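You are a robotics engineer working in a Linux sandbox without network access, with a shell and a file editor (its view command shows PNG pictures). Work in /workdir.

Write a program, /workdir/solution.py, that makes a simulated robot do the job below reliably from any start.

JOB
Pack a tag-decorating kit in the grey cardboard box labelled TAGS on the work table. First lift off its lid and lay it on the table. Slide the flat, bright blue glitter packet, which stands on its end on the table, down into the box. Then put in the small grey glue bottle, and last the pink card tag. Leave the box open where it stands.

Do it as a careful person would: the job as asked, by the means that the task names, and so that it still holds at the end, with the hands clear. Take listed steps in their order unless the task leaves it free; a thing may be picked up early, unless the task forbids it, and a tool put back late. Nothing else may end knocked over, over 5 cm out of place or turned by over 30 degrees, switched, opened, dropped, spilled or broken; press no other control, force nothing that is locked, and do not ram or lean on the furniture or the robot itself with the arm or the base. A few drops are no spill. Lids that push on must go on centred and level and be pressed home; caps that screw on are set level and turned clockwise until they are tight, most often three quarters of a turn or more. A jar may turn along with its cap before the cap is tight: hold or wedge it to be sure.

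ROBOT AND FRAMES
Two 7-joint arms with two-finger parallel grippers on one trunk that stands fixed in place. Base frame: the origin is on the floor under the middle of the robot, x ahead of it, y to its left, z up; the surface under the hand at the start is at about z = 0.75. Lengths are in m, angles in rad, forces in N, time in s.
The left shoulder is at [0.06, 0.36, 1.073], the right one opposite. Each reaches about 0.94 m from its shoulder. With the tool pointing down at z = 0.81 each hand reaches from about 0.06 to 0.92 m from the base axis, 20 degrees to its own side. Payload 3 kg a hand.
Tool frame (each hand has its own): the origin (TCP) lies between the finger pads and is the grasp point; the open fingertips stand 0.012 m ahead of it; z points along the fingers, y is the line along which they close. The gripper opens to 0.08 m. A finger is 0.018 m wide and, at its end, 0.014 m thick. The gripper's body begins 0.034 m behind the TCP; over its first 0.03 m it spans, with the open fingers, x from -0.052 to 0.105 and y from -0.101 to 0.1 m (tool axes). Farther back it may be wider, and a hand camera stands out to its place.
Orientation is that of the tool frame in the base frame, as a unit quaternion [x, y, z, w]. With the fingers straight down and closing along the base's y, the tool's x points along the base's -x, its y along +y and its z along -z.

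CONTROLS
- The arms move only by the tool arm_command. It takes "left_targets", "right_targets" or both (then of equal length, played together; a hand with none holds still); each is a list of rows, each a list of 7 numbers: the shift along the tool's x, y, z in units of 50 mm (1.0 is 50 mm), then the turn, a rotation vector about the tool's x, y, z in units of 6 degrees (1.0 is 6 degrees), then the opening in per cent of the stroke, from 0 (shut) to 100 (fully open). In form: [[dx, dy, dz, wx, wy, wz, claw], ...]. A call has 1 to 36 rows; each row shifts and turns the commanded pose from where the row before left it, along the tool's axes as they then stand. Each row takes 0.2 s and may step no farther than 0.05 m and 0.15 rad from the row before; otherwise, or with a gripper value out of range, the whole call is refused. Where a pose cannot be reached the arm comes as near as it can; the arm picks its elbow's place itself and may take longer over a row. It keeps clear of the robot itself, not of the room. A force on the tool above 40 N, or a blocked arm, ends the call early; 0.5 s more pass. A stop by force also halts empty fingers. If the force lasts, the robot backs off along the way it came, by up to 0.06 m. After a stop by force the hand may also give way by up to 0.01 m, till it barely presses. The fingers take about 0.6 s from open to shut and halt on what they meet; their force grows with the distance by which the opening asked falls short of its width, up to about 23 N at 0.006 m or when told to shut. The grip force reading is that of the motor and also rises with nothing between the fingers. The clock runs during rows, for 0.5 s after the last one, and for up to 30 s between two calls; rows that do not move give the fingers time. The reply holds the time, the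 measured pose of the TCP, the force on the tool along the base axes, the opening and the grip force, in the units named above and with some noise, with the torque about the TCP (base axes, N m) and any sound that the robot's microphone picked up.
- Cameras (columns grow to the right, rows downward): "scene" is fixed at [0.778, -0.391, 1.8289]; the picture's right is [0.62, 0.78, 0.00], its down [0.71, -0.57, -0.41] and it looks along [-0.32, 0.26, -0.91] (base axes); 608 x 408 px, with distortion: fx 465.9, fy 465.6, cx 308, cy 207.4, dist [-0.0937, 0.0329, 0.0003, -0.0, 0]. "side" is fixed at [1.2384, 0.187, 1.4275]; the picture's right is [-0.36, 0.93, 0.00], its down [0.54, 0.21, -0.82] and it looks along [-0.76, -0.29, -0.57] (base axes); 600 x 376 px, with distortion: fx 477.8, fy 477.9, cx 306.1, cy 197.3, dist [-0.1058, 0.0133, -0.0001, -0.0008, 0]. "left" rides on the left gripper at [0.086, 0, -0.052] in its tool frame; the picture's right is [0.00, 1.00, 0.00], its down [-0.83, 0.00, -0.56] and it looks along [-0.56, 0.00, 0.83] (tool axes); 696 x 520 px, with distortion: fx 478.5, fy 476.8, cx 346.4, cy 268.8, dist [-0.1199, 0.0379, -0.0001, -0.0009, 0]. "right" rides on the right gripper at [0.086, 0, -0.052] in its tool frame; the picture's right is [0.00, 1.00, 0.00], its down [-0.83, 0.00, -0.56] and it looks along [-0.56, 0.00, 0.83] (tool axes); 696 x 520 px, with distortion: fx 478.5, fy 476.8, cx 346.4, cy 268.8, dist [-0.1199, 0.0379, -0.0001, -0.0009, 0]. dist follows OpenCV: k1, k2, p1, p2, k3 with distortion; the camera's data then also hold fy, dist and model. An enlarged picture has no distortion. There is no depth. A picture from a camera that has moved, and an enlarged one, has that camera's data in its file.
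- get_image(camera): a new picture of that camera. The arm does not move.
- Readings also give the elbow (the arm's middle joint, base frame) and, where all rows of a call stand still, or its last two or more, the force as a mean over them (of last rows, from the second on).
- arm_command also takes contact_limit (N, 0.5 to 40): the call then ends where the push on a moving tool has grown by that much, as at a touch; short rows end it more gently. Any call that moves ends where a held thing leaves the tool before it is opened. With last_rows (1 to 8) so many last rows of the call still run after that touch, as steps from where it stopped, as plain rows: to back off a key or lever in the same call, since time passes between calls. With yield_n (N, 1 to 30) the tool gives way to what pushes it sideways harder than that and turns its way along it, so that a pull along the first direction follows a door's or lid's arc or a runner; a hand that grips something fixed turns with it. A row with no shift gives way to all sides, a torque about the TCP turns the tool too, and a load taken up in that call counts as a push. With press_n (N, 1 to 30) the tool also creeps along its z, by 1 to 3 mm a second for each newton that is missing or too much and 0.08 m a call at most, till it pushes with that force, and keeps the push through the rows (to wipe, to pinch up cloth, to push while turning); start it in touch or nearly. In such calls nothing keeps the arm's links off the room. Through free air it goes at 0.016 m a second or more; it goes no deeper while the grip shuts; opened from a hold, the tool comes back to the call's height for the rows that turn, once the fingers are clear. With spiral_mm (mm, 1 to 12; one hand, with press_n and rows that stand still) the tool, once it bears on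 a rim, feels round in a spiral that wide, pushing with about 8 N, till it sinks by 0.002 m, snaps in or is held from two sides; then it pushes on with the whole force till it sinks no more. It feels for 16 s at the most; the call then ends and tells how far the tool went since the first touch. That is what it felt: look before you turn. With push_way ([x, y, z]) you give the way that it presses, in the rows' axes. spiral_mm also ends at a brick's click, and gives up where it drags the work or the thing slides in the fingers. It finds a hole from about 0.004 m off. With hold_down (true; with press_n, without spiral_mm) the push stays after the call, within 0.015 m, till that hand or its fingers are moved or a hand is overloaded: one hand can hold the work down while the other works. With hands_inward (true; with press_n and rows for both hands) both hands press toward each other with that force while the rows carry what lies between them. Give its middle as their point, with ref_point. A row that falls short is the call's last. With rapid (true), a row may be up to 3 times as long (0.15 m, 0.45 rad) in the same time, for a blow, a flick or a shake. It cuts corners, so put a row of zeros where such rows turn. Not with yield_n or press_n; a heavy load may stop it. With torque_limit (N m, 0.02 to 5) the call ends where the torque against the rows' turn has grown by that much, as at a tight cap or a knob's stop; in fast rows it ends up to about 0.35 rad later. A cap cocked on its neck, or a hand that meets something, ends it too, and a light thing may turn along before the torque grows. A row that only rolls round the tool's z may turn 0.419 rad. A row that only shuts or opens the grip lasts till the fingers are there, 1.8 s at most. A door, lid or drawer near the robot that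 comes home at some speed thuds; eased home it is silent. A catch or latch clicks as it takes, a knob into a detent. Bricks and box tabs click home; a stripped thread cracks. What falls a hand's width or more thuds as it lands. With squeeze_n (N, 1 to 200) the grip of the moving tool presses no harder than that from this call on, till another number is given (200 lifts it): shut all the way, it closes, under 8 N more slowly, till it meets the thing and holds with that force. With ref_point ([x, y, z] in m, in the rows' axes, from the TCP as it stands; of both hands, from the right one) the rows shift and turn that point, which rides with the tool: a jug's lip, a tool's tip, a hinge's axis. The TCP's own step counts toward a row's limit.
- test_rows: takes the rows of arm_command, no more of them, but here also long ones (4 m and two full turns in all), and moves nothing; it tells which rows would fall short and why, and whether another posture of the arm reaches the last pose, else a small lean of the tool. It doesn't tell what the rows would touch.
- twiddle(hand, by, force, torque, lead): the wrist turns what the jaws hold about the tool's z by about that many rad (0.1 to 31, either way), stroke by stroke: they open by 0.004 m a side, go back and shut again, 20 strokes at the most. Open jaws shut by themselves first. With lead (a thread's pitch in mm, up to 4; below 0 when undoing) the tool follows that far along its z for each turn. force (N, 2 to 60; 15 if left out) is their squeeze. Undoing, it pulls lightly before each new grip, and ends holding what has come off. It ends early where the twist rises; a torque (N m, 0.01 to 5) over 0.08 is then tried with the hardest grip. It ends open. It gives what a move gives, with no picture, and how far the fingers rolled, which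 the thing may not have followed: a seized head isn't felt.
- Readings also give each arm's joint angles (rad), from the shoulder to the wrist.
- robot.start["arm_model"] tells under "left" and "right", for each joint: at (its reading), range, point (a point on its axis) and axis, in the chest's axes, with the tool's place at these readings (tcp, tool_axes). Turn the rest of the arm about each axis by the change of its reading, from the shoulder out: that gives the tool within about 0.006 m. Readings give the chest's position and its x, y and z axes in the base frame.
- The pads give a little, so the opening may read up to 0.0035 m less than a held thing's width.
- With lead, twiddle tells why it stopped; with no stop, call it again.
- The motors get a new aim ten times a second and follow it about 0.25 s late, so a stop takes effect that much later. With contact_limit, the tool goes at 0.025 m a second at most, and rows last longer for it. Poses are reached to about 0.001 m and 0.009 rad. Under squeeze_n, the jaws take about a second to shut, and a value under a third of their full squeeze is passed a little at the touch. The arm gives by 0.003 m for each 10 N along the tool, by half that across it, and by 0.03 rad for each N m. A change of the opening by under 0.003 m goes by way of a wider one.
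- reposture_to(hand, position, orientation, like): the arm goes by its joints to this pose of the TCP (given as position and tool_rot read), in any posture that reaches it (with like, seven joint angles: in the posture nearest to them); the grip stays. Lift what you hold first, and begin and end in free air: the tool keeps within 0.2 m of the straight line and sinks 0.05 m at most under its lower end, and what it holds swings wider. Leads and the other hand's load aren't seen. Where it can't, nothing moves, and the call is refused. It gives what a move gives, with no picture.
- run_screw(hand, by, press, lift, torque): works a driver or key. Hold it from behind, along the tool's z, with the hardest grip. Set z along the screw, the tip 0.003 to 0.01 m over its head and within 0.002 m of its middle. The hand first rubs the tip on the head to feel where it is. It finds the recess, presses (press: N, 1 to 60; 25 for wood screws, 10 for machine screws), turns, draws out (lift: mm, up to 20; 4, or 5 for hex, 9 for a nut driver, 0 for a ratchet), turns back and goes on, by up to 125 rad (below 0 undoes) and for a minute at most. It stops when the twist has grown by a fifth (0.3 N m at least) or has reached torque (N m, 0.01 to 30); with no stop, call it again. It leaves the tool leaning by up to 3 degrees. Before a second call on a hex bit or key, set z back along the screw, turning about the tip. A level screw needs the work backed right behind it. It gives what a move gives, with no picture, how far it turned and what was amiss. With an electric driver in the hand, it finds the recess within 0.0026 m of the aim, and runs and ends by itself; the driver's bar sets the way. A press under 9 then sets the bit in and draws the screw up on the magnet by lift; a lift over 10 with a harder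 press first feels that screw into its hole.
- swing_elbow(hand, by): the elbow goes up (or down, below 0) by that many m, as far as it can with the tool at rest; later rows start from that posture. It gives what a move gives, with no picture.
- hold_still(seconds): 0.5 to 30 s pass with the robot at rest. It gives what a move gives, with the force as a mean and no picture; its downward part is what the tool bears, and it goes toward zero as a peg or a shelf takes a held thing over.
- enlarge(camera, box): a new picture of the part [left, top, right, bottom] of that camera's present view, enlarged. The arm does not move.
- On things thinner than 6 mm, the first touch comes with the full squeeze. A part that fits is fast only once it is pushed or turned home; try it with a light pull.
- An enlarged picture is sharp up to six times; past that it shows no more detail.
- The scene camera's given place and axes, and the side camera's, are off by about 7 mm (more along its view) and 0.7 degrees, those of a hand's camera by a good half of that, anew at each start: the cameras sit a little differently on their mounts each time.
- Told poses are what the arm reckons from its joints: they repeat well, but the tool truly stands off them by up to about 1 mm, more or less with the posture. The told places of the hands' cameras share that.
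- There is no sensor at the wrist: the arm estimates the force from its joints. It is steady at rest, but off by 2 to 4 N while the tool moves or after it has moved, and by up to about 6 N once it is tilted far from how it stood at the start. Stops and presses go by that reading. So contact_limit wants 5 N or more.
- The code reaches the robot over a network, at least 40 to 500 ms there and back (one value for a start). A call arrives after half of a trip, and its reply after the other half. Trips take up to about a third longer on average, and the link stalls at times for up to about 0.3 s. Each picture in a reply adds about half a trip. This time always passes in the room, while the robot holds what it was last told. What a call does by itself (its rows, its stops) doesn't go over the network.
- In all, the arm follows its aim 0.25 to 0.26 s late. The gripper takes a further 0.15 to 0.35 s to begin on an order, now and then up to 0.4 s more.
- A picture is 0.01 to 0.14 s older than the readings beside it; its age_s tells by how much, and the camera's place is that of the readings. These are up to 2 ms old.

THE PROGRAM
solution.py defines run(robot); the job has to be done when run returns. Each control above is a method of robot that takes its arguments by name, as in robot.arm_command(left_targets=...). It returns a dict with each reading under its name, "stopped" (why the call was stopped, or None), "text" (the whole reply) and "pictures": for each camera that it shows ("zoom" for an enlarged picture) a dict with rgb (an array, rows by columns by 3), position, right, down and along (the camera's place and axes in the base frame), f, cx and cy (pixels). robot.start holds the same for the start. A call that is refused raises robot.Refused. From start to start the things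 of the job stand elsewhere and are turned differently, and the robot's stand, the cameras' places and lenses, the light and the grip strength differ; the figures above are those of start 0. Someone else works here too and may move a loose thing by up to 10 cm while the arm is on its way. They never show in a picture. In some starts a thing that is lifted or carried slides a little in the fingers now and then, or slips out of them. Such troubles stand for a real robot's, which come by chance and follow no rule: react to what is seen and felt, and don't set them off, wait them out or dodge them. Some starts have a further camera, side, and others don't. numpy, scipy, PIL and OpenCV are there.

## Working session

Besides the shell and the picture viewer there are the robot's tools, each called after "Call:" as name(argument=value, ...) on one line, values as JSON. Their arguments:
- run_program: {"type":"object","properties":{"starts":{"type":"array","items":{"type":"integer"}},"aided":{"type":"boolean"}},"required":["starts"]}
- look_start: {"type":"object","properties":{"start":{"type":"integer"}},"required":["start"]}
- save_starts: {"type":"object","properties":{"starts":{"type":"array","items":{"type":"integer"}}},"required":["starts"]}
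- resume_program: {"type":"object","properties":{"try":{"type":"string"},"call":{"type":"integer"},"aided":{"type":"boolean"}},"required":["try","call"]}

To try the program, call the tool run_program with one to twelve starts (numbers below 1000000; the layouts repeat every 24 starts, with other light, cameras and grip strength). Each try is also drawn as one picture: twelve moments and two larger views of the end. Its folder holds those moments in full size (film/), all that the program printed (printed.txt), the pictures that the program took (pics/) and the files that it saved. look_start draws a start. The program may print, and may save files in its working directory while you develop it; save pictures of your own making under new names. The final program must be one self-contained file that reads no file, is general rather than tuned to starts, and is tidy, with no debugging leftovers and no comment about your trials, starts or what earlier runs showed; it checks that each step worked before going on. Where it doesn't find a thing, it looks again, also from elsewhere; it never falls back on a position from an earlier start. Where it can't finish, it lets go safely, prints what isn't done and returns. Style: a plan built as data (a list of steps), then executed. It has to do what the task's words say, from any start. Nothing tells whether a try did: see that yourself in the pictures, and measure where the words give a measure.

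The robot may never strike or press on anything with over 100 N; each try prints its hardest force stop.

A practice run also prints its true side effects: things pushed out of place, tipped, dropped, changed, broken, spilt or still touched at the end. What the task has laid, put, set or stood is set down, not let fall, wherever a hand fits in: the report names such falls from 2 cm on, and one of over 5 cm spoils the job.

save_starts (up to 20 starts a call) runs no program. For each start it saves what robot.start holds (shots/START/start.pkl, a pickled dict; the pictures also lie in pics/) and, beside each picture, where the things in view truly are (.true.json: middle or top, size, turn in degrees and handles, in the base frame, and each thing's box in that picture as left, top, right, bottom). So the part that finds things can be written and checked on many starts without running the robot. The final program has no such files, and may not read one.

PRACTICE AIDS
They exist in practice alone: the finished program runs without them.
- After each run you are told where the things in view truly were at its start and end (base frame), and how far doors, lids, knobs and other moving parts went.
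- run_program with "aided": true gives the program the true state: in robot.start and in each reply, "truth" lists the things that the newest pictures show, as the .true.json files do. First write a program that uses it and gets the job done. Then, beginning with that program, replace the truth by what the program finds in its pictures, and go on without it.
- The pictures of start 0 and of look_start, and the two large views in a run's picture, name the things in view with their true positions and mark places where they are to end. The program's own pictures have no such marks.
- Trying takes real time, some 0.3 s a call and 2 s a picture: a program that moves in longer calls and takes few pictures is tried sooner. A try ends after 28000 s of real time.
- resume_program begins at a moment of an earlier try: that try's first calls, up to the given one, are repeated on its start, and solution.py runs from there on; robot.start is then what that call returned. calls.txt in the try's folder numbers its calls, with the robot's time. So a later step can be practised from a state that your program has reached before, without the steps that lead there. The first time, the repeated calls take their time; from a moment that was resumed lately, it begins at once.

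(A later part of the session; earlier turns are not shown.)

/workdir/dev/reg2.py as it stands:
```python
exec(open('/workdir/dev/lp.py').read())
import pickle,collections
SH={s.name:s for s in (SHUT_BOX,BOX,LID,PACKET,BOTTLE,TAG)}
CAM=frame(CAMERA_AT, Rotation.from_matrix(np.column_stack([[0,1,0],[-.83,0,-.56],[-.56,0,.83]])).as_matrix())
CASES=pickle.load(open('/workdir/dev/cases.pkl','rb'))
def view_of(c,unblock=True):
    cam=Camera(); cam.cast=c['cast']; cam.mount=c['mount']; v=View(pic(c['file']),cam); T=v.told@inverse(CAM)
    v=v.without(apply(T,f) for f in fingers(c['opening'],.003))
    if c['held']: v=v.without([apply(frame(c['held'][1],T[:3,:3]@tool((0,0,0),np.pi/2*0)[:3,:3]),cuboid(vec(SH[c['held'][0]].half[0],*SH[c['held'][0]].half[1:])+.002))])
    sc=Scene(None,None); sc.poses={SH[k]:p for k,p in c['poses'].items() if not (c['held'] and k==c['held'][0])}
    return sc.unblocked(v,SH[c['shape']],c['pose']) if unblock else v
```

```bash
cd /workdir && sed -n 521,1031p src/d_steps.py
```

```text
    def leads_on(grasp):
        onward = min(stowing_cost(job, grasp.hand, grasp.load),
                     min((cost for cost, _ in rests(job, grasp.hand, grasp.load)), default=np.inf))
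        arms.park(OTHER[grasp.hand])
        path = arms.route(grasp.hand, grasp.hover) + [grasp.pose, overhead(grasp.hand, grasp.pose)]
        return np.isfinite(onward) and arms.can_follow({grasp.hand: path})

    def choose(job):
        return cheapest(grasps(job, shape), f"the {shape.name} cannot be grasped where it is", leads_on, tries=24)

    for _ in range(5):
        grasp = attempt(job, choose)
        if grasp is None:
            shove(job, shape)
            continue
        hand, before = grasp.hand, scene.poses[shape]
        arms.claw[hand] = grasp.opening
        arms.travel(hand, grasp.hover)
        if scene.stays(hand, shape):
            break
    else:
        raise Trouble(f"the {shape.name} keeps moving")
    grasp.pose = scene.poses[shape] @ inverse(before) @ grasp.pose
    arms.trim(hand, grasp.hover)
    if arms.feel(hand, HOVER * grasp.pose[:3, 2], limit=8) > 0.005:
        raise Trouble(f"the fingers met something on their way to the {shape.name}")
    arms.grip(hand, 0)
    if abs(arms.opening(hand) + 0.0015 - grasp.load.width) > 0.005:
        let_go(job, hand, grasp.opening)
        raise Trouble(f"the fingers did not close on the {shape.name}")
    arms.load[hand] = grasp.load
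    del scene.poses[shape]
    lift(job, hand)
    return hand


def lift(job, hand):
    """Raise the held thing, drawing it in from the table's edge as far as its neighbours allow."""
    arms, scene, load = job.arms, job.scene, job.arms.load[hand]
    start = shifted(arms.aim[hand], UP * 0.03)
    inward = max(0.14 - scene.table.inside(place(start)), 0) * heading(scene.table.inward)
    body = np.vstack([hand_points(load.width), apply(load.pose, shell(load.shape.half))])
    for share in (1, 0.5, 0):
        top = overhead(hand, shifted(start, share * inward))
        if all(scene.gap(apply(between(start, top, part), body)) > 0.02 for part in np.linspace(0.2, 1, 6)):
            break
    arms.move({hand: [start]}, step=0.01)
    arms.move({hand: [top]}, step=0.03)


def rests(job, hand, load):
    """Poses in which the held thing can be set on the table, with their costs."""
    scene, table = job.scene, job.scene.table
    here, box = place(job.arms.aim[hand]), place(scene.poses.get(BOX, job.arms.aim[hand]))

    def spot_cost(spot):
        handy = min(sum(tightness(spare_reach(h, tool(at + 0.12 * UP, 0)), 0.02, 0.08) for at in (spot, box))
                    for h in HANDS)
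        gap = min([shape.distance(pose, spot) for shape, pose in scene.obstacles(load.shape)])
        return (tightness(table.room(spot[None])[0], 0.05, 0.08) + tightness(gap, 0.06, 0.14) + min(handy, 3)
                + tightness(table.inside(spot), 0.06, 0.12) + tightness(spare_reach(hand, tool(spot, 0)), 0, 0.15)
                + np.linalg.norm(spot - here))

    spots = [table.spot(inside, across)
             for inside in np.arange(0.08, 0.3, 0.04) for across in np.arange(-0.56, 0.45, 0.04)]
    points = hand_points(min(load.width + 0.02, STROKE))
    for cost, spot in sorted(((spot_cost(spot), spot) for spot in spots), key=lambda pair: pair[0])[:20]:
        for turn in (turn for tip in TIPS[load.shape] for turn in turns(12, 2 * np.pi, vec(*tip, 0) * DEG)):
            rest = load.shape.resting(spot, turn)
            pose = rest @ inverse(load.pose)
            level = load.shape is TAG or abs(pose[2, 1]) < 0.1
            if level and pose[2, 2] < -0.3 and np.isfinite(cost + strain(hand, pose)):
                body = apply(pose, points)
                room = (tightness(scene.gap(body, load.shape), 0.01, 0.06) + table.crowding(body)
                        + tightness(body[:, 2].min() - TABLE, 0.001, 0.01))
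                lying = (abs(rest[2, 2]) < 0.1) * (8 + 2 * rest[0, 2])  # its top end had best point to the robot
                yield cost + strain(hand, pose) - pose[0, 2] + room + lying, rest


def set_down(job, hand):
    """Stand the held thing on a free spot of the table."""
    arms, scene = job.arms, job.scene
    load = arms.load[hand]

    def over(rest, height):
        return shifted(rest @ inverse(load.pose), UP * height)

    def there_and_back(rest):
        away = over(rest, 0) @ frame((0, 0, -RETREAT))
        return arms.can_follow({hand: arms.route(hand, over(rest, 0)) + [away, overhead(hand, away), parked(hand)]})
    arms.park(OTHER[hand])
    rest = cheapest(rests(job, hand, load), f"there is no place to set the {load.shape.name} down",
                    there_and_back, tries=40)
    arms.travel(hand, over(rest, 0.04))
    if load.shape is not TAG:
        see_load(job, hand, scene.snap(hand))
        arms.move({hand: [over(rest, 0.015)]}, step=0.01, turn=0.06)
    arms.feel(hand, -UP * (arms.pose(hand)[2, 3] - over(rest, -0.004)[2, 3]), limit=5)
    let_go(job, hand, load.width + 0.02)
    scene.poses[load.shape] = rest


def pack(job, shape):
    job.scene.recall(BOX)
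    for _ in range(4):
        job.scene.locate(shape)
        hand = fetch(job, shape)
        if np.isfinite(stowing_cost(job, hand, job.arms.load[hand])):
            return stow(job, hand)
        set_down(job, hand)
    raise Trouble(f"no grasp brings the {shape.name} to the box")


# ---------------------------------------------------------------- the tag
# It lies too flat to be gripped and would buckle between the jaws, so the fingertips slide it until one end
# juts over the table's edge, where it is pinched by its faces.

STAGING, BRINK = 0.066, 0.021  # the tag's middle from the edge: before the last stroke, and after it
PINCH_ROLL = 56 * DEG
PINCH_RISE = 0.0065  # so that the lower pad bears the tag before the upper one can tip it over the edge
TAG_RIM = shell((TAG.half[0], 0, TAG.half[2]), pitch=0.02)
SPREAD = 0.068


@dataclass(eq=False)
class Berth:
    """A place along the table's edge where a hand can pinch the tag, and how the tag has to be turned there."""
    hand: str
    across: float
    skew: float


BERTHS = [Berth(hand, -SIDE[hand] * across, -SIDE[hand] * 24 * DEG * (across > 0.17))
          for hand in HANDS for across in np.arange(-0.1, 0.31, 0.05)]


@dataclass(eq=False)
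class Stroke:
    hand: str
    press: np.ndarray
    opening: float
    shift: np.ndarray
    turn: float
    widen: float = 0.0


def stroke_motion(middle, shift, turn, share):
    return shifted(about(middle, UP * turn * share), shift * share)


def tag_is_flat(scene):
    return scene.poses[TAG][2, 3] < TABLE + 0.003


def tag_axis(scene):
    """The bearing of the tag's length, away from the robot."""
    return scene.table.inward + wrap(bearing(scene.poses[TAG][:3, 2]) - scene.table.inward, np.pi)


class DragMap:
    """What it costs to slide the tag (by the metre) and to turn it (by the radian), for each bearing and place."""
    STRIDE, STEP = 4, 12 * DEG
    GRID, CELL = Table.GRID[::STRIDE, ::STRIDE], STRIDE * Table.CELL

    def __init__(self, scene):
        table, self.inward = scene.table, scene.table.inward
        to_box = BOX.distance(scene.poses[BOX], Table.GRID)
        room = np.min([table.to_clutter] + [shape.distance(at, Table.GRID) for shape, at in scene.obstacles(TAG)], 0)

        def least(image, half, middle=0):
            """The image's least value under a rectangle that lies along the tag, for each bearing and place."""
            points = np.unique(shell((*half, 0), (0, middle, 0), pitch=max(half) / 1.9), axis=0)
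            return np.array([table.lookup(image, self.GRID[:, :, None] + apply(frame(turn=UP * axis), points)).min(-1)
                             for axis in self.inward + np.arange(round(np.pi / self.STEP)) * self.STEP])

        def toll(gap, least, ample):
            return 6 * ramp(gap, ample, least) + 60 * ramp(gap, least, least - 0.008)
        headroom = np.minimum(to_box, table.to_objects)
        hand = np.minimum(least(headroom, (0.1, 0.035)),
                          np.maximum(*(least(headroom, (0.02, 0.08), side * 0.027) for side in (-1, 1))))
        rim = least(room, TAG.half[[2, 0]])
        self.slide = (1 + toll(rim, 0.012, 0.05) + toll(table.inside(self.GRID), 0.018, 0.05)
                      + toll(table.lookup(to_box, self.GRID), 0.056, 0.1))
        self.turn = 0.3 + 0.2 * (toll(hand, 0.016, 0.03) + toll(rim, 0.016, 0.025)
                                 + toll(least(table.inside(Table.GRID), (0.05, 0.01)), 0.008, 0.012))

    def at(self, image, spots, axes):
        cells = np.moveaxis((spots - self.GRID[0, 0])[..., :2] / self.CELL, -1, 0)
        index = np.broadcast_arrays(np.mod(axes - self.inward, np.pi) / self.STEP, *np.atleast_1d(*cells))
        return map_coordinates(np.vstack([image, image[:1]]), index, order=1, mode="nearest")

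    def costs_to(self, spot, axis):
        """The cost of the best way from each bearing and place to this one."""
        distance = np.linalg.norm((self.GRID - spot)[..., :2], axis=-1)
        cost = np.full_like(self.slide, 1e3)
        cost[round((axis - self.inward) / self.STEP) % len(cost)] = np.where(distance < 0.015, distance, 1e3)
        steps = [((0, *way), self.slide * self.CELL * np.hypot(*way))
                 for way in itertools.product((-1, 0, 1), repeat=2)]
        steps += [((way, 0, 0), self.turn * self.STEP) for way in (-1, 1)]
        for way, toll in steps * 120:
            cost = np.minimum(cost, np.roll(cost, way, (0, 1, 2)) + toll)
        return cost


@dataclass(eq=False)
class Course:
    """The berth that the tag is bound for, with what it costs to get there from anywhere."""
    berth: Berth
    tolls: DragMap
    remaining: np.ndarray


@dataclass(eq=False)
class Pinch:
    """A hand's way down to the jutting end of the tag, with one finger passing behind that end."""
    hand: str
    way: np.ndarray  # from that end along the tag
    path: list


def pinch_of(hand, middle, way, side, depth=0.003):
    yaw, end = bearing(way) - side * np.pi / 2, middle - TAG.half[2] * way
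    grip = tool(end, yaw, 0, -side * (PINCH_ROLL + np.arcsin(way[2]))) @ frame((0, side * PINCH_RISE, depth))
    entry = tool((*(end + 0.1 * heading(bearing(way)))[:2], TRAVEL), yaw)
    return Pinch(hand, way, [entry, shifted(grip, UP * 0.17), shifted(grip, UP * 0.06), grip])


def edge_pinch(hand, middle, axis):
    return pinch_of(hand, vec(*middle[:2], TABLE), heading(axis), SIDE[hand])


def rim_pinches(job):
    """Ways to take a tag that has come to lie across the box's rim, with their costs."""
    scene, tag = job.scene, job.scene.poses[TAG]
    for hand, end, side, depth in itertools.product(HANDS, (-1, 1), (-1, 1), (0.003, 0.007)):
        pinch = pinch_of(hand, place(tag), end * tag[:3, 2], side, depth)
        points = np.vstack([apply(pinch.path[-1], hand_points(opening)) for opening in (0.0, 0.032, STROKE)])
        room = tightness(scene.gap(points, TAG), 0.001, 0.01) + tightness(points[:, 2].min() - TABLE, 0.005, 0.02)
        effort = max(strain(hand, pose) for pose in pinch.path) + stowing_cost(job, hand, pinched_tag())
        if abs(tag[2, 0]) < 0.3:
            yield room + effort - 100 * depth, pinch


def pinched_tag(reverse=False):
    return Load(TAG, frame((0, 0, TAG.half[2]), (0, np.pi * reverse, 0)), 0.001)


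def can_pinch(job, pinch):
    job.arms.park(OTHER[pinch.hand])
    return job.arms.can_follow({pinch.hand: job.arms.route(pinch.hand, pinch.path[0]) + pinch.path[1:]})


def choose_course(job):
    scene, table, tolls = job.scene, job.scene.table, DragMap(job.scene)
    to_tag = tolls.costs_to(place(scene.poses[TAG]), tag_axis(scene))

    def pinch_at(berth):
        return edge_pinch(berth.hand, table.spot(BRINK, berth.across), table.inward + berth.skew)
    options = []
    for berth in BERTHS:
        way = np.linspace(table.spot(STAGING, berth.across), table.spot(BRINK, berth.across), 5)
        points = apply(pinch_at(berth).path[-1], hand_points(STROKE))
        room = tightness(scene.gap(way, TAG), 0.04, 0.11) + tightness(scene.gap(points, TAG), 0.01, 0.04)
        effort = 0.3 * stowing_cost(job, berth.hand, pinched_tag()) + abs(berth.across + 0.1 * SIDE[berth.hand])
        options.append((tolls.at(to_tag, way[0], table.inward + berth.skew)[0] + room + effort, berth))
    berth = cheapest(options, "there is no free stretch of the table's edge",
                     lambda berth: can_pinch(job, pinch_at(berth)), tries=len(BERTHS))
    return Course(berth, tolls, tolls.costs_to(table.spot(STAGING, berth.across), table.inward + berth.skew))


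def tag_moves(scene, course):
    """Shifts and turns of the tag, each with how much nearer to the berth it leads, the best first."""
    table, berth, tolls = scene.table, course.berth, course.tolls
    axis, shares = tag_axis(scene), np.linspace(0, 1, 8)
    skew = wrap(axis - table.inward - berth.skew, np.pi)
    middle, staging = vec(*place(scene.poses[TAG])[:2], TABLE), table.spot(STAGING, berth.across)
    shifts = [length * heading(way) for length in (0.015, 0.04, 0.08, 0.12) for way in np.arange(0, 360, 15) * DEG]
    shifts += [np.zeros(3)] + [staging - middle] * int(np.linalg.norm(staging - middle) < 0.14)
    swings = [0] + [turn for turn in (-skew, *vec(-60, -36, -12, 12, 36, 60) * DEG) if abs(turn) > 8 * DEG]
    moves = []
    for shift, turn in itertools.product(shifts, swings):
        remaining, slide, swing = (tolls.at(image, middle + shares[:, None] * shift, axis + shares * turn)
                                   for image in (course.remaining, tolls.slide, tolls.turn))
        passage = slide.mean() * np.linalg.norm(shift) + swing.mean() * abs(turn)
        if turn or np.linalg.norm(shift) > 0.01:
            moves.append((remaining[0] - remaining[-1] - 0.4 * passage, shift, turn))
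    aside = abs((middle - staging) @ heading(table.inward + np.pi / 2))
    if abs(skew) < 10 * DEG and aside < 0.025 and table.inside(middle) < 0.13 and tag_is_flat(scene):
        moves.append((np.inf, table.spot(BRINK, berth.across) - middle, 0))
    return sorted(moves, key=lambda move: -move[0])


def press_cost(scene, opening, poses):
    """How tight it is for a hand whose fingertips are on the tag in these poses."""
    underfoot = (TAG,) if tag_is_flat(scene) else (TAG, LID)
    swept = np.vstack([apply(pose, hand_points(opening)) for pose in poses])
    return tightness(scene.gap(swept, *underfoot), 0.004, 0.025) + scene.table.crowding(swept)


def tag_presses(scene):
    """The best ways for the fingertips to come down on the tag, as (cost, opening, tool pose)."""
    tag, axis = scene.poses[TAG], bearing(scene.poses[TAG][:3, 2])
    yaws = np.append(axis + np.arange(0, 360, 30) * DEG, bearing(scene.poses[BOX][:3, 0]) + np.arange(4) * np.pi / 2)
    presses = [(0, SPREAD, tool(place(tag) + FINGERTIP * UP, yaw)) for yaw in yaws[[3, 9]] if tag_is_flat(scene)]
    for across, along, yaw in itertools.product((0, -0.018, 0.018), vec(0, -12, 12, -22, 22, -36, 36) / 1000, yaws):
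        spot, outlying = apply(tag, (across, 0, along)), across or abs(along) > 0.03
        if scene.table.inside(spot) > 0.008:
            cost = 5 * abs(along) + 20 * abs(across) + 100 * (spot[2] - tag[2, 3]) + 0.1 * abs(np.sin(yaw - axis))
            presses.append((0.1 + cost, 0.0 if outlying else 0.016, tool(spot + FINGERTIP * UP, yaw)))
    costs = np.array([cost + press_cost(scene, opening, [pose]) for cost, opening, pose in presses])
    return [presses[index] for index in np.argsort(costs)[:80] if np.isfinite(costs[index])]


def strokes(job, presses, shift, turn):
    """Ways to make this move with the fingertips, with their costs. Only spread fingers can turn the tag."""
    scene, table, tag = job.scene, job.scene.table, job.scene.poses[TAG]
    motions = [stroke_motion(place(tag), shift, turn, share) for share in np.linspace(0, 1, 6)]
    rooms = [min(scene.gap(rim, TAG), table.room(rim).min()) for rim in (apply(m @ tag, TAG_RIM) for m in motions)]
    for cost, opening, press in presses if min(rooms) >= min(rooms[0] - 0.001, 0.008) else ():
        if turn and opening < SPREAD:
            continue
        poses = [motion @ press for motion in motions]
        tips = apply(poses[-1], cuboid(vec(0.0105, opening / 2 + 0.015, 0)))
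        cost += tightness(table.inside(tips).min(), 0.003, 0.015) + press_cost(scene, opening, poses)
        for hand in HANDS if np.isfinite(cost) else ():
            effort = max(strain(hand, pose) for pose in poses) + 0.2 * min(apart(job.arms.aim[hand], press), 0.5)
            if abs(stance(hand, poses[-1])[3] - stance(hand, press)[3] - turn) < 0.1:
                yield cost + 0.5 * effort, Stroke(hand, press, opening, shift, turn)


def next_stroke(job, course):
    """The stroke that gains most; the hand goes over clutter only if nothing else gains at all."""
    crowded, presses = [], tag_presses(job.scene)
    for gain, shift, turn in tag_moves(job.scene, course):
        if crowded and gain < 0.01:
            break
        cost, stroke = min(strokes(job, presses, shift, turn), key=lambda option: option[0], default=(np.inf, None))
        if cost < CROWDED:
            return stroke
        if np.isfinite(cost):
            crowded.append((-gain, stroke))
    return cheapest(crowded, "the tag cannot be slid from where it is")


def strokes_off_lid(scene):
    """The lid would slide along under the tag, so one fingertip holds it down while the other opens the tag away."""
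    tag, lid = scene.poses[TAG], scene.poses[LID]
    for axis, sign, quarter, hand in itertools.product((0, 2), (-1, 1), (-1, 1), HANDS):
        way = sign * tag[:3, axis]
        edge, landing = place(tag) - TAG.half[axis] * way, apply(shifted(tag, 0.07 * way), TAG_RIM)
        on_lid = LID.distance(lid, edge + np.arange(-0.018, 0.2, 0.002)[:, None] * way - 0.005 * UP) == 0
        press = about(edge, np.cross(way, UP) * DEG) @ tool(edge + FINGERTIP * UP, bearing(way) + quarter * np.pi / 2)
        stroke = Stroke(hand, press, 0.008, 0.036 * way, 0, widen=0.072)
        room = (tightness(scene.table.inside(landing).min(), -0.02, 0.05) + ramp(scene.gap(landing, TAG, LID), 0.05, 0)
                + press_cost(scene, STROKE, [press, shifted(press, stroke.shift)]))
        if on_lid[0]:
            yield room + strain(hand, press) + 0.02 * on_lid.sum() - 10 * TAG.half[axis], stroke


def drag(job, stroke):
    """Press the fingertips on the tag and make the stroke, unless the tag turns out to lie elsewhere."""
    arms, scene, hand = job.arms, job.scene, stroke.hand
    before, propped = scene.poses[TAG], not tag_is_flat(scene)
    arms.claw[hand] = stroke.opening
    arms.travel(hand, shifted(stroke.press, UP * 0.025))
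    if not scene.stays(hand, TAG):
        return
    press = scene.poses[TAG] @ inverse(before) @ stroke.press
    arms.trim(hand, shifted(press, UP * 0.02), within=0.001)
    if not 0.001 < arms.feel(hand, -UP * 0.026, limit=5) < 0.014:
        raise Trouble("the fingertips did not come down on the tag")
    press[2, 3] = arms.pose(hand)[2, 3]
    count = int(max(np.linalg.norm(stroke.shift) / 0.0045, abs(stroke.turn) / 0.038)) + 2
    path = [stroke_motion(place(press), stroke.shift, stroke.turn, share) @ press
            for share in (0, 0, 0, *np.linspace(0, 1, count))]
    arms.send({hand: path}, step=0.006, turn=0.05, widen=stroke.widen, press_n=10)
    moved = arms.pose(hand) @ inverse(press) @ scene.poses[TAG]
    turned = bearing(moved[:3, 2]) - bearing(before[:3, 2])
    scene.poses[TAG] = TAG.resting(place(moved), frame(turn=UP * turned) @ before)
    arms.move({hand: [shifted(arms.aim[hand], UP * height) for height in (0.004, 0.008, 0.1)]}, step=0.025)
    view = scene.snap(hand)
    if propped:
        scene.inspect(LID, scene.poses[LID])
    if not scene.follow([view], TAG):
        scene.locate(TAG)


def bring_to_jut(job):
    """Move the tag until one of its ends juts out free; gives the pinch that takes it there."""
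    scene, table, course = job.scene, job.scene.table, None
    for _ in range(18):
        tag = scene.poses[TAG]
        if tag[2, 3] > TABLE + 0.04 or abs(tag[2, 1]) < np.cos(30 * DEG):
            with contextlib.suppress(Trouble):
                return cheapest(rim_pinches(job), "", lambda pinch: can_pinch(job, pinch))
            shove(job, TAG)
            continue
        if not tag_is_flat(scene) and not TAG.askew(tag):
            drag(job, cheapest(strokes_off_lid(scene), "the tag cannot be slid off the lid"))
            continue
        course, axis = course or choose_course(job), tag_axis(scene)
        jutting = table.inside(place(tag)) < BRINK + 0.005 and abs(axis - table.inward) < 35 * DEG
        pinch = edge_pinch(course.berth.hand, place(tag), axis)
        if jutting and tag_is_flat(scene) and can_pinch(job, pinch):
            return pinch
        drag(job, next_stroke(job, course))
    raise Trouble("the tag does not get to the table's edge")


def take_tag(job, pinch):
    """Take the jutting end of the tag between the pads and lift it."""
    arms, scene, hand = job.arms, job.scene, pinch.hand
    before, axis = scene.poses[TAG], bearing(pinch.way)
    entry, above, hover, grip = pinch.path
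    arms.claw[hand] = STROKE
    arms.travel(hand, entry)
    arms.move({hand: [above, hover]}, step=0.03)
    if not scene.follow([scene.snap(hand)], TAG) or apart(before, scene.poses[TAG]) > 0.008:
        arms.move({hand: [above, entry]})
        raise Trouble("the tag is no longer where it was")
    arms.move({hand: [grip]}, contact_limit=12)
    arms.trim(hand, grip, within=0.001)
    arms.grip(hand, 0.032)
    arms.grip(hand, 0, squeeze_n=4)
    for height in (0.01, 0.025, 0.05, 0.09):  # the jaws close further as the tag swings into line with them
        arms.send({hand: [shifted(grip, height * (UP + (0.05 - pinch.way[2]) * heading(axis)))]}, step=0.005)
    arms.grip(hand, 0, squeeze_n=200)
    arms.load[hand] = pinched_tag(reverse=before[:3, 2] @ heading(axis) < 0)
    del scene.poses[TAG]
    arms.move({hand: [shifted(grip, 0.15 * UP + 0.08 * heading(axis)), entry]}, step=0.03, turn=0.1)


def show_tag(job, hand):
    """Let the other hand's camera measure how the tag hangs; the hand's own camera sees only its edge."""
    arms, scene, other = job.arms, job.scene, OTHER[hand]
    x, y, _ = place(scene.poses[BOX])
    grip = tool((np.clip(x, scene.table.edge + 0.12, 0.6), np.clip(y, -0.25, 0.25), TRAVEL + 0.01), 0)
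    arms.travel(hand, grip)
    for turn in (0, 25 * DEG):
        viewer = tool((0, 0, 0), -SIDE[other] * (np.pi / 2 - turn), -36 * DEG)
        viewer = shifted(viewer, apply(grip, (0, 0, 0.05)) - apply(viewer, CAMERA_AT + 0.34 * CAMERA_WAY))
        arms.travel(other, viewer, alone=False)
        view = scene.snap(other).without(apply(arms.pose(hand), body) for body in (PALM, *fingers(0, 0.003)))
        if see_load(job, hand, view):
            return
    arms.load[hand] = None
    raise Trouble("the tag is not in the fingers")


def pack_tag(job):
    job.scene.recall(BOX)
    job.scene.locate(TAG)
    pinch = bring_to_jut(job)
    take_tag(job, pinch)
    stow(job, pinch.hand)


# ---------------------------------------------------------------- the plan

@dataclass
class Step:
    title: str
    act: Callable
    check: Callable
    tries: int = 7


PLAN = [
    Step("find the things on the table", survey, surveyed, tries=3),
    Step("lay the lid on the table", lay_lid, lid_lies, tries=4),
    Step("slide the glitter packet into the box", lambda job: pack(job, PACKET), lambda job: in_box(job, PACKET)),
    Step("put the glue bottle into the box", lambda job: pack(job, BOTTLE), lambda job: in_box(job, BOTTLE)),
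    Step("put the card tag into the box", pack_tag, lambda job: in_box(job, TAG)),
]


def free_hands(job):
    """Set down whatever is still held, and raise both hands clear of the things."""
    arms = job.arms
    for hand in HANDS:
        load = arms.load[hand]
        if load and (load.shape is TAG or arms.opening(hand) > 0.004):
            set_down(job, hand)
        arms.load[hand] = None
    for hand in HANDS:
        if arms.aim[hand][2, 3] < GUARDED or hand in arms.stuck:
            arms.send({hand: [overhead(hand, arms.aim[hand])]}, step=0.02)
        if hand in arms.stuck:
            arms.unwind(hand)
        arms.claw[hand] = STROKE
    return True


def carry_out(job, step):
    for _ in range(step.tries):
        attempt(job, step.act)
        if not any(attempt(job, free_hands) for _ in range(3)):
            break
        if attempt(job, step.check):
            return True
    return False


def run(robot):
    job = Job(robot)
    for index, step in enumerate(PLAN):
        if not carry_out(job, step):
            print("Not done:", "; ".join(left.title for left in PLAN[index:]))
            break
        print("Done:", step.title)
    attempt(job, lambda job: job.arms.park(*HANDS))
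```

```bash
cd /workdir && cat dev/t_175.py; echo ------; cat dev/reg6.py; echo -----; cat dev/hook.py; echo ----; cat build.sh lg.sh
```

```text
exec(open('/workdir/dev/lp.py').read())
import pickle
d=pickle.load(open('/workdir/runs/035_start160/state_074.pkl','rb')); cam=Camera(); cam.mount,cam.cast=d['cams']['right']
f=sorted(glob.glob('/workdir/runs/043_start160/pics/*right.png'))[-1]; v=View(pic(f),cam); print(f,cam.cast)
r,b,l=v.hues(); g=v.colour('pink')
cv2.imwrite('pics/a.png',np.hstack([cv2.imread('/workdir/runs/043_start160/dbg_077_weak_tag.jpg'),np.dstack([g*255]*3)]).astype('u1'))
pose=TAG.resting((.431,.1),frame(turn=UP*90*DEG)@TAG.rests[0]); p,px,n=outline(v,TAG,pose,24)
np.set_printoptions(precision=2)
for a,m in zip(px,n):
    s=[np.array([sample(h.astype('f4'),(a+k*m)[None,None])[0,0] for h in (r,b,l,off_wood(r,b))]) for k in (-8,8)]; print(a.round(),*s)
------
exec(open('/workdir/dev/reg2.py').read())
rng=np.random.default_rng(0); R=collections.defaultdict(list)
for c in CASES:
    sh=SH[c['shape']]; d=rng.normal(0,1,3)
    if sh is TAG and rng.random()<.9: continue
    v=view_of(c); g=about(place(c['pose']),UP*d[2]*.01)@shifted(c['pose'],vec(*d[:2],0)*.001)
    s=max((fit([v],sh,g@f) for f in ([np.eye(4),frame(turn=(np.pi,0,0))] if sh is TAG else [np.eye(4)])),key=lambda s:s.match)
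    if s.seen>.2: R[sh.name].append((s.match,s.seen,apart(s.pose,c['pose'])*1000,c['file'].split('runs/')[1]))
np.set_printoptions(precision=2)
for k,v in R.items():
    a=np.array([x[:3] for x in v]); print(k,len(a),'match',np.percentile(a[:,0],[0,1,5,25]),'seen',np.percentile(a[:,1],[0,5]),'err',np.percentile(a[:,2],[50,95,100]),[(round(x[0],2),x[3]) for x in sorted(v)[:2]])
-----


# ======== development hook (not part of the final program)
import time as _time, pickle as _pickle, traceback as _tb
np.set_printoptions(precision=3, suppress=True, linewidth=200)
_J = {}
_LOG = open('log.txt', 'w')
def _say(*a):
    j = _J.get('job'); print(f"[{j.arms.reading['time'] if j else 0:6.1f} c{_J.get('n',0)}]", *a, file=_LOG, flush=True)
def _fmt(p): return f"{place(p)*1000 if True else 0}".replace('\n','') + f" x{np.degrees(bearing(p[:3,0])):.1f} z{p[:3,2].round(2)}"
_NAMES = {'shut box':'grey tag box lid','box':'grey tag box','lid':'grey tag box lid','glitter packet':'blue glitter pack','glue bottle':'small glue bottle','card tag':'pink card tag'}
def _true(shape):
    t = _J.get('truth', {}).get(_NAMES[shape.name]); return '' if not t else f"TRUE {np.array(t['centre'])*1000} {t['yaw']} tilt {t.get('tilt')}"
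class _Robot:
    def __init__(s, r): s.r = r; s.start = r.start; s.Refused = r.Refused
    def __getattr__(s, name):
        def call(**k):
            out = getattr(s.r, name)(**k); _J['n'] = _J.get('n', 0) + 1
            for t in out.get('truth') or []: _J.setdefault('truth', {})[t['name']] = t
            if name == 'test_rows' and 'fall short' in out['text']: _say('   test:', out['text'][:260].replace('\n', ' '))
            if name == 'reposture_to': _say('   REPOSTURE', k['hand'], out[k['hand'] + '_joint angles'], out['stopped'])
            if name == 'arm_command':
                for w in ('thud', 'click', 'crack', 'sound'):
                    if w in out['text']: _say('   SOUND', out['text'][max(0, out['text'].index(w)-60):][:160].replace('\n', ' ')); break
            return out
        return call
_send = Arms.send
def _send2(self, paths, step=0.04, turn=0.14, **o):
    r = _send(self, paths, step, turn, **o); o.pop('braced', 0)
    for h, p in paths.items():
        s = stance(h, self.pose(h))
        _say(f"  {h[0]} {(s[:3]*1000).round(1)} {np.degrees(s[3:]).round(1)} err {((place(self.pose(h))-place(p[-1]))*1000).round(1)} {np.degrees(angle_between(self.pose(h),p[-1])):.1f} F {self.force(h)} op {self.opening(h)} q{np.array(self.reading[h + '_joint angles'])[[0, 2, 4]].round(1)}", o or '', (r or '')[:100].replace('the force on the tool changed by as much as was asked', 'touch').split('; the comm')[0], self.reading[h + '_wrist_torque'] if r else '')
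    return r
Arms.send = _send2
_fit = fit
def fit(views, shape, pose, *a, **k):
    s = _fit(views, shape, pose, *a, **k); _J['last'] = s; return s
_follow = Scene.follow
def _follow2(self, views, shape, guess=None):
    g = self.poses[shape] if guess is None else guess
    ok = _follow(self, views, shape, guess); p = self.poses[shape] if ok else g
    vs = [self.unblocked(v, shape, p) for v in views]; s = _fit(vs, shape, p, reaches=(3,))
    _say(f"follow {shape.name} {ok} m{s.match:.2f} s{s.seen:.2f} {(place(p)*1000).round(1)} x{np.degrees(bearing(p[:3,0])):.1f} up{p[2,2]:.1f}{' ASKEW %.0f' % np.degrees(np.arccos(abs(p[2,1]))) if shape.askew(p) else ''} moved {apart(p,g)*1000:.1f}", _true(shape))
    if not ok or s.match < 0.8: _draw(vs[0], shape, p, 'weak')
    return ok
Scene.follow = _follow2
_cal = Scene.calibrate
def _cal2(self, hand, shape, guess):
    ok = _cal(self, hand, shape, guess); s = _J['last']; _say(f"calibrate {hand} {shape.name} {ok} m{s.match:.2f} s{s.seen:.2f} {(place(s.pose)*1000).round(1)}", _true(shape)); return ok
Scene.calibrate = _cal2
def _draw(v, sh, pose, tag):
    im = np.ascontiguousarray((v.rgb[:, :, ::-1] * (0.6 + 0.4 * v.open[..., None])).astype('u1'))
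    p, m, n, f, fr = edges(v, sh, pose, 3 * v.doubt(sh, pose))
    for a, b, c in zip(v.project(apply(pose, p)), f, fr):
        if c: cv2.circle(im, tuple(int(x) for x in a.round()), 1, (0, 255, 0) if b else (0, 0, 255), -1)
    cv2.imwrite(f"dbg_{_J['n']:03d}_{tag}_{sh.name.split()[-1]}.jpg", im)
_see = see_load
def see_load(job, hand, view):
    ok = _see(job, hand, view); l = job.arms.load[hand]; w = job.arms.pose(hand) @ l.pose; s = _fit([view], l.shape, w, SWIVELLED*1e-3, reaches=(3,))
    _say(f"load {l.shape.name} {ok} m{s.match:.2f} s{s.seen:.2f} in hand {(place(l.pose)*1000).round(1)} lean {np.degrees(np.arcsin(l.pose[:2,2])).round(1)} world {(place(w)*1000).round(1)}", _true(l.shape))
    _draw(view, l.shape, w, 'load'); return ok
_shown = shown_inside
def shown_inside(view, shape, mouth):
    c = view.colour("pale" if shape is BOTTLE else shape.colour); ok = _shown(view, shape, mouth)
    _say('inside', shape.name, ok, int(((c > 0.5) & mouth).sum()), _true(shape), _true(BOX))
    np.savez_compressed(f"in_{_J['n']:03d}_{shape.name.split()[-1]}.npz", rgb=view.rgb.astype('u1'), mouth=mouth, cast=view.camera.cast); return ok
def _wrap(name, show=lambda r: ''):
    f = globals()[name]
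    def g(*a, **k):
        t = _time.process_time(); _say('>', name)
        try: r = f(*a, **k)
        except Trouble as e: _say('! Trouble in', name, str(e)[:200]); raise
        _say('<', name, show(r), f'cpu {_time.process_time()-t:.1f}'); return r
    globals()[name] = g
_h = lambda h: np.append((h[:3]*1000).round(), [np.degrees(h[3]).round(), h[4]*1000, *np.degrees(h[5:])])
_wrap('straddle_lid', lambda r: (_h(r[0]), _h(r[1]))); _wrap('lid_place', _h); _wrap('clamp_lid', str)
_wrap('fetch', str); _wrap('choose_course', lambda c: (c.berth.hand, round(float(c.berth.across), 2)))
_wrap('bring_to_jut', lambda p: (p.hand, p.way.round(2)))
for _n in ('shove', 'set_down', 'stow', 'take_tag', 'show_tag'): _wrap(_n)
_wrap('next_stroke', lambda s: f"{s.hand} op {s.opening} shift {(s.shift*1000).round()} turn {np.degrees(s.turn):.0f}")
_attempt = attempt
def attempt(job, action):
    _J['job'] = job
    def act(job):
        try: return action(job)
        except Exception as e: _say('TROUBLE', str(e)[:300] if isinstance(e, Trouble) else _tb.format_exc()); raise
    r = _attempt(job, act)
    if action is survey and job.scene.table: _say('edge', job.scene.table.edge, np.degrees(job.scene.table.inward), [(c.mount*1000).round(1) for c in job.scene.cameras.values()]); cv2.imwrite('room.jpg', np.uint8(np.clip(np.vstack([job.scene.table.to_clutter, job.scene.table.to_objects])*2500, 0, 255)))
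    return r
_run = run
def run(robot):
    import io, contextlib
    buf = io.StringIO(); t = _time.time()
    try:
        with contextlib.redirect_stdout(buf): _run(_Robot(robot))
    except Exception: _say(_tb.format_exc()); print(_tb.format_exc()[-700:])
    lines = buf.getvalue().splitlines()
    print(sum(l.startswith('Done') for l in lines), 'done;', ' | '.join(l[:110] for l in lines if not l.startswith('Done')), f"calls {_J['n']} sim {_J['job'].arms.reading['time']} real {_time.time()-t:.0f} MB {__import__('resource').getrusage(0).ru_maxrss//1024}")
----
#!/bin/bash
cd /workdir; cat src/a_vision.py src/b_arms.py src/c_scene.py src/d_steps.py > dev/sol.py
if [ "$1" = final ]; then cp dev/sol.py solution.py; else cat dev/sol.py dev/hook.py $1 > solution.py; fi
python3 -m py_compile solution.py; wc -l dev/sol.py
#!/bin/bash
# lg.sh run from-pattern n : log without plain moves
sed -n "/$2/,\$p" runs/$1/log.txt | grep -v "^\[.*\]   [lr] \[.*op [0-9.]* q\[[^]]*\] *\({[^}]*}\)\? *$" | grep -v "follow box True\|^\[.*\] [<>] \|! Trouble" | sed 's/; the commanded pose.*//; s/TRUE \(.*\) TRUE.*/T \1/' | cut -c1-170 | head -${3:-40}
```

```bash
cd /workdir && cat dev/lp.py; ./build.sh >/dev/null; python3 dev/t_175.py; python3 dev/reg6.py
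```

```text
import sys,json,glob,re,cv2,numpy as np
sys.path.insert(0,'/workdir/dev'); import sol; from sol import *
np.set_printoptions(precision=1,suppress=True,linewidth=200)
def pic(f):
    d=json.load(open(f[:-4]+'.json')); d['rgb']=cv2.imread(f)[:,:,::-1].copy(); return d
def runviews(r):
    cams={h:Camera() for h in HANDS}; fs=[f for f in sorted(glob.glob(f'/workdir/runs/{r}/pics/*.png')) if '/000_' not in f]
    V=[View(pic(f),cams[f[:-4].split('_')[-1]]) for f in fs]
    for v,f in zip(V,fs): v.name=f.split('/')[-1][:-4]
    for h in HANDS: learn_cast(cams[h],[v for v in V[:4] if v.camera is cams[h]])
    l=[l for l in open(f'/workdir/runs/{r}/log.txt') if '] edge ' in l]
    if l:
        for h,m in zip(HANDS,re.findall(r'array\(\[(.*?)\]\)',l[0])): cams[h].mount=np.array(m.split(','),float)/1000
    return V,cams
/workdir/runs/043_start160/pics/506_right.png 0.0060173579388194615
[592. 298.] [ 0.36 -0.05  5.02  0.21] [ 0.23 -0.41  4.73 -0.06]
[579. 334.] [ 0.32 -0.05  5.19  0.17] [ 0.21 -0.38  4.83 -0.06]
[567. 367.] [ 0.31 -0.03  5.33  0.18] [ 0.21 -0.37  4.72 -0.06]
[556. 395.] [ 0.2  -0.03  5.4   0.06] [ 0.22 -0.39  4.64 -0.06]
[546. 421.] [-0.   -0.06  4.18 -0.15] [-0.04 -0.03  4.13 -0.18]
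[525. 424.] [ 0.14 -0.03  5.43  0.01] [ 0.16 -0.33  4.91 -0.1 ]
[494. 398.] [ 0.14 -0.04  5.44 -0.  ] [ 0.42 -0.7   4.49  0.01]
[465. 374.] [ 0.12 -0.03  5.46 -0.02] [ 0.35 -0.53  4.77  0.02]
[440. 352.] [ 0.12 -0.03  5.46 -0.02] [ 0.31 -0.47  4.92 -0.01]
[416. 332.] [ 0.13 -0.03  5.44 -0.  ] [ 0.29 -0.46  4.94 -0.02]
[394. 314.] [ 0.13 -0.03  5.45 -0.  ] [ 0.29 -0.45  4.94 -0.02]
[374. 298.] [ 0.14 -0.03  5.44  0.  ] [ 0.29 -0.42  4.89 -0.  ]
[358. 273.] [ 0.14 -0.02  5.45  0.01] [ 0.3  -0.44  4.88  0.  ]
[347. 242.] [ 0.16 -0.03  5.44  0.02] [ 0.31 -0.39  4.85  0.03]
[347. 209.] [ 0.17 -0.03  5.42  0.04] [ 0.36 -0.62  4.7  -0.01]
[352. 177.] [ 0.18 -0.03  5.42  0.05] [ 0.35 -0.63  4.73 -0.03]
[376. 162.] [ 0.19 -0.03  5.4   0.06] [ 0.31 -0.49  4.87 -0.01]
[397. 173.] [ 0.19 -0.02  5.41  0.06] [ 0.34 -0.48  4.74  0.03]
[420. 185.] [ 0.2  -0.03  5.41  0.06] [ 0.32 -0.59  4.74 -0.04]
[445. 198.] [ 0.29 -0.03  5.35  0.15] [ 0.34 -0.47  4.63  0.02]
[473. 212.] [ 0.33 -0.05  5.22  0.19] [ 0.33 -0.52  4.53 -0.  ]
[504. 228.] [ 0.35 -0.05  5.07  0.2 ] [ 0.37 -0.62  4.21 -0.  ]
[539. 247.] [ 0.35 -0.05  5.02  0.2 ] [ 0.4  -0.72  4.33 -0.02]
[578. 268.] [ 0.35 -0.05  5.01  0.21] [ 0.21 -0.41  4.53 -0.08]
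shut box 117 match [0.83 0.85 0.89 0.96] seen [0.38 0.49] err [0.35 1.28 1.95] [(np.float64(0.83), '028_start148/pics/048_right.png'), (np.float64(0.85), '033_start166/pics/048_right.png')]
glitter packet 153 match [0.81 0.83 0.93 1.  ] seen [0.94 1.  ] err [0.05 0.11 2.37] [(np.float64(0.81), '032_start155/pics/075_right.png'), (np.float64(0.81), '032_start155/pics/037_right.png')]
glue bottle 172 match [0.62 0.63 0.67 0.96] seen [0.5  0.78] err [0.07 0.61 3.22] [(np.float64(0.62), '033_start164/pics/127_right.png'), (np.float64(0.62), '033_start164/pics/188_right.png')]
lid 40 match [0.97 0.98 1.   1.  ] seen [1. 1.] err [0.05 0.12 0.15] [(np.float64(0.97), '033_start162/pics/071_left.png'), (np.float64(0.99), '028_start148/pics/072_left.png')]
box 278 match [0.66 0.81 0.84 0.98] seen [0.46 0.67] err [0.05 0.25 1.55] [(np.float64(0.66), '027_start125/pics/135_right.png'), (np.float64(0.79), '027_start123/pics/220_right.png')]
card tag 38 match [0.99 0.99 1.   1.  ] seen [0.67 0.7 ] err [0.06 0.11 0.13] [(np.float64(0.99), '032_start157/pics/168_left.png'), (np.float64(1.0), '028_start147/pics/269_left.png')]
```

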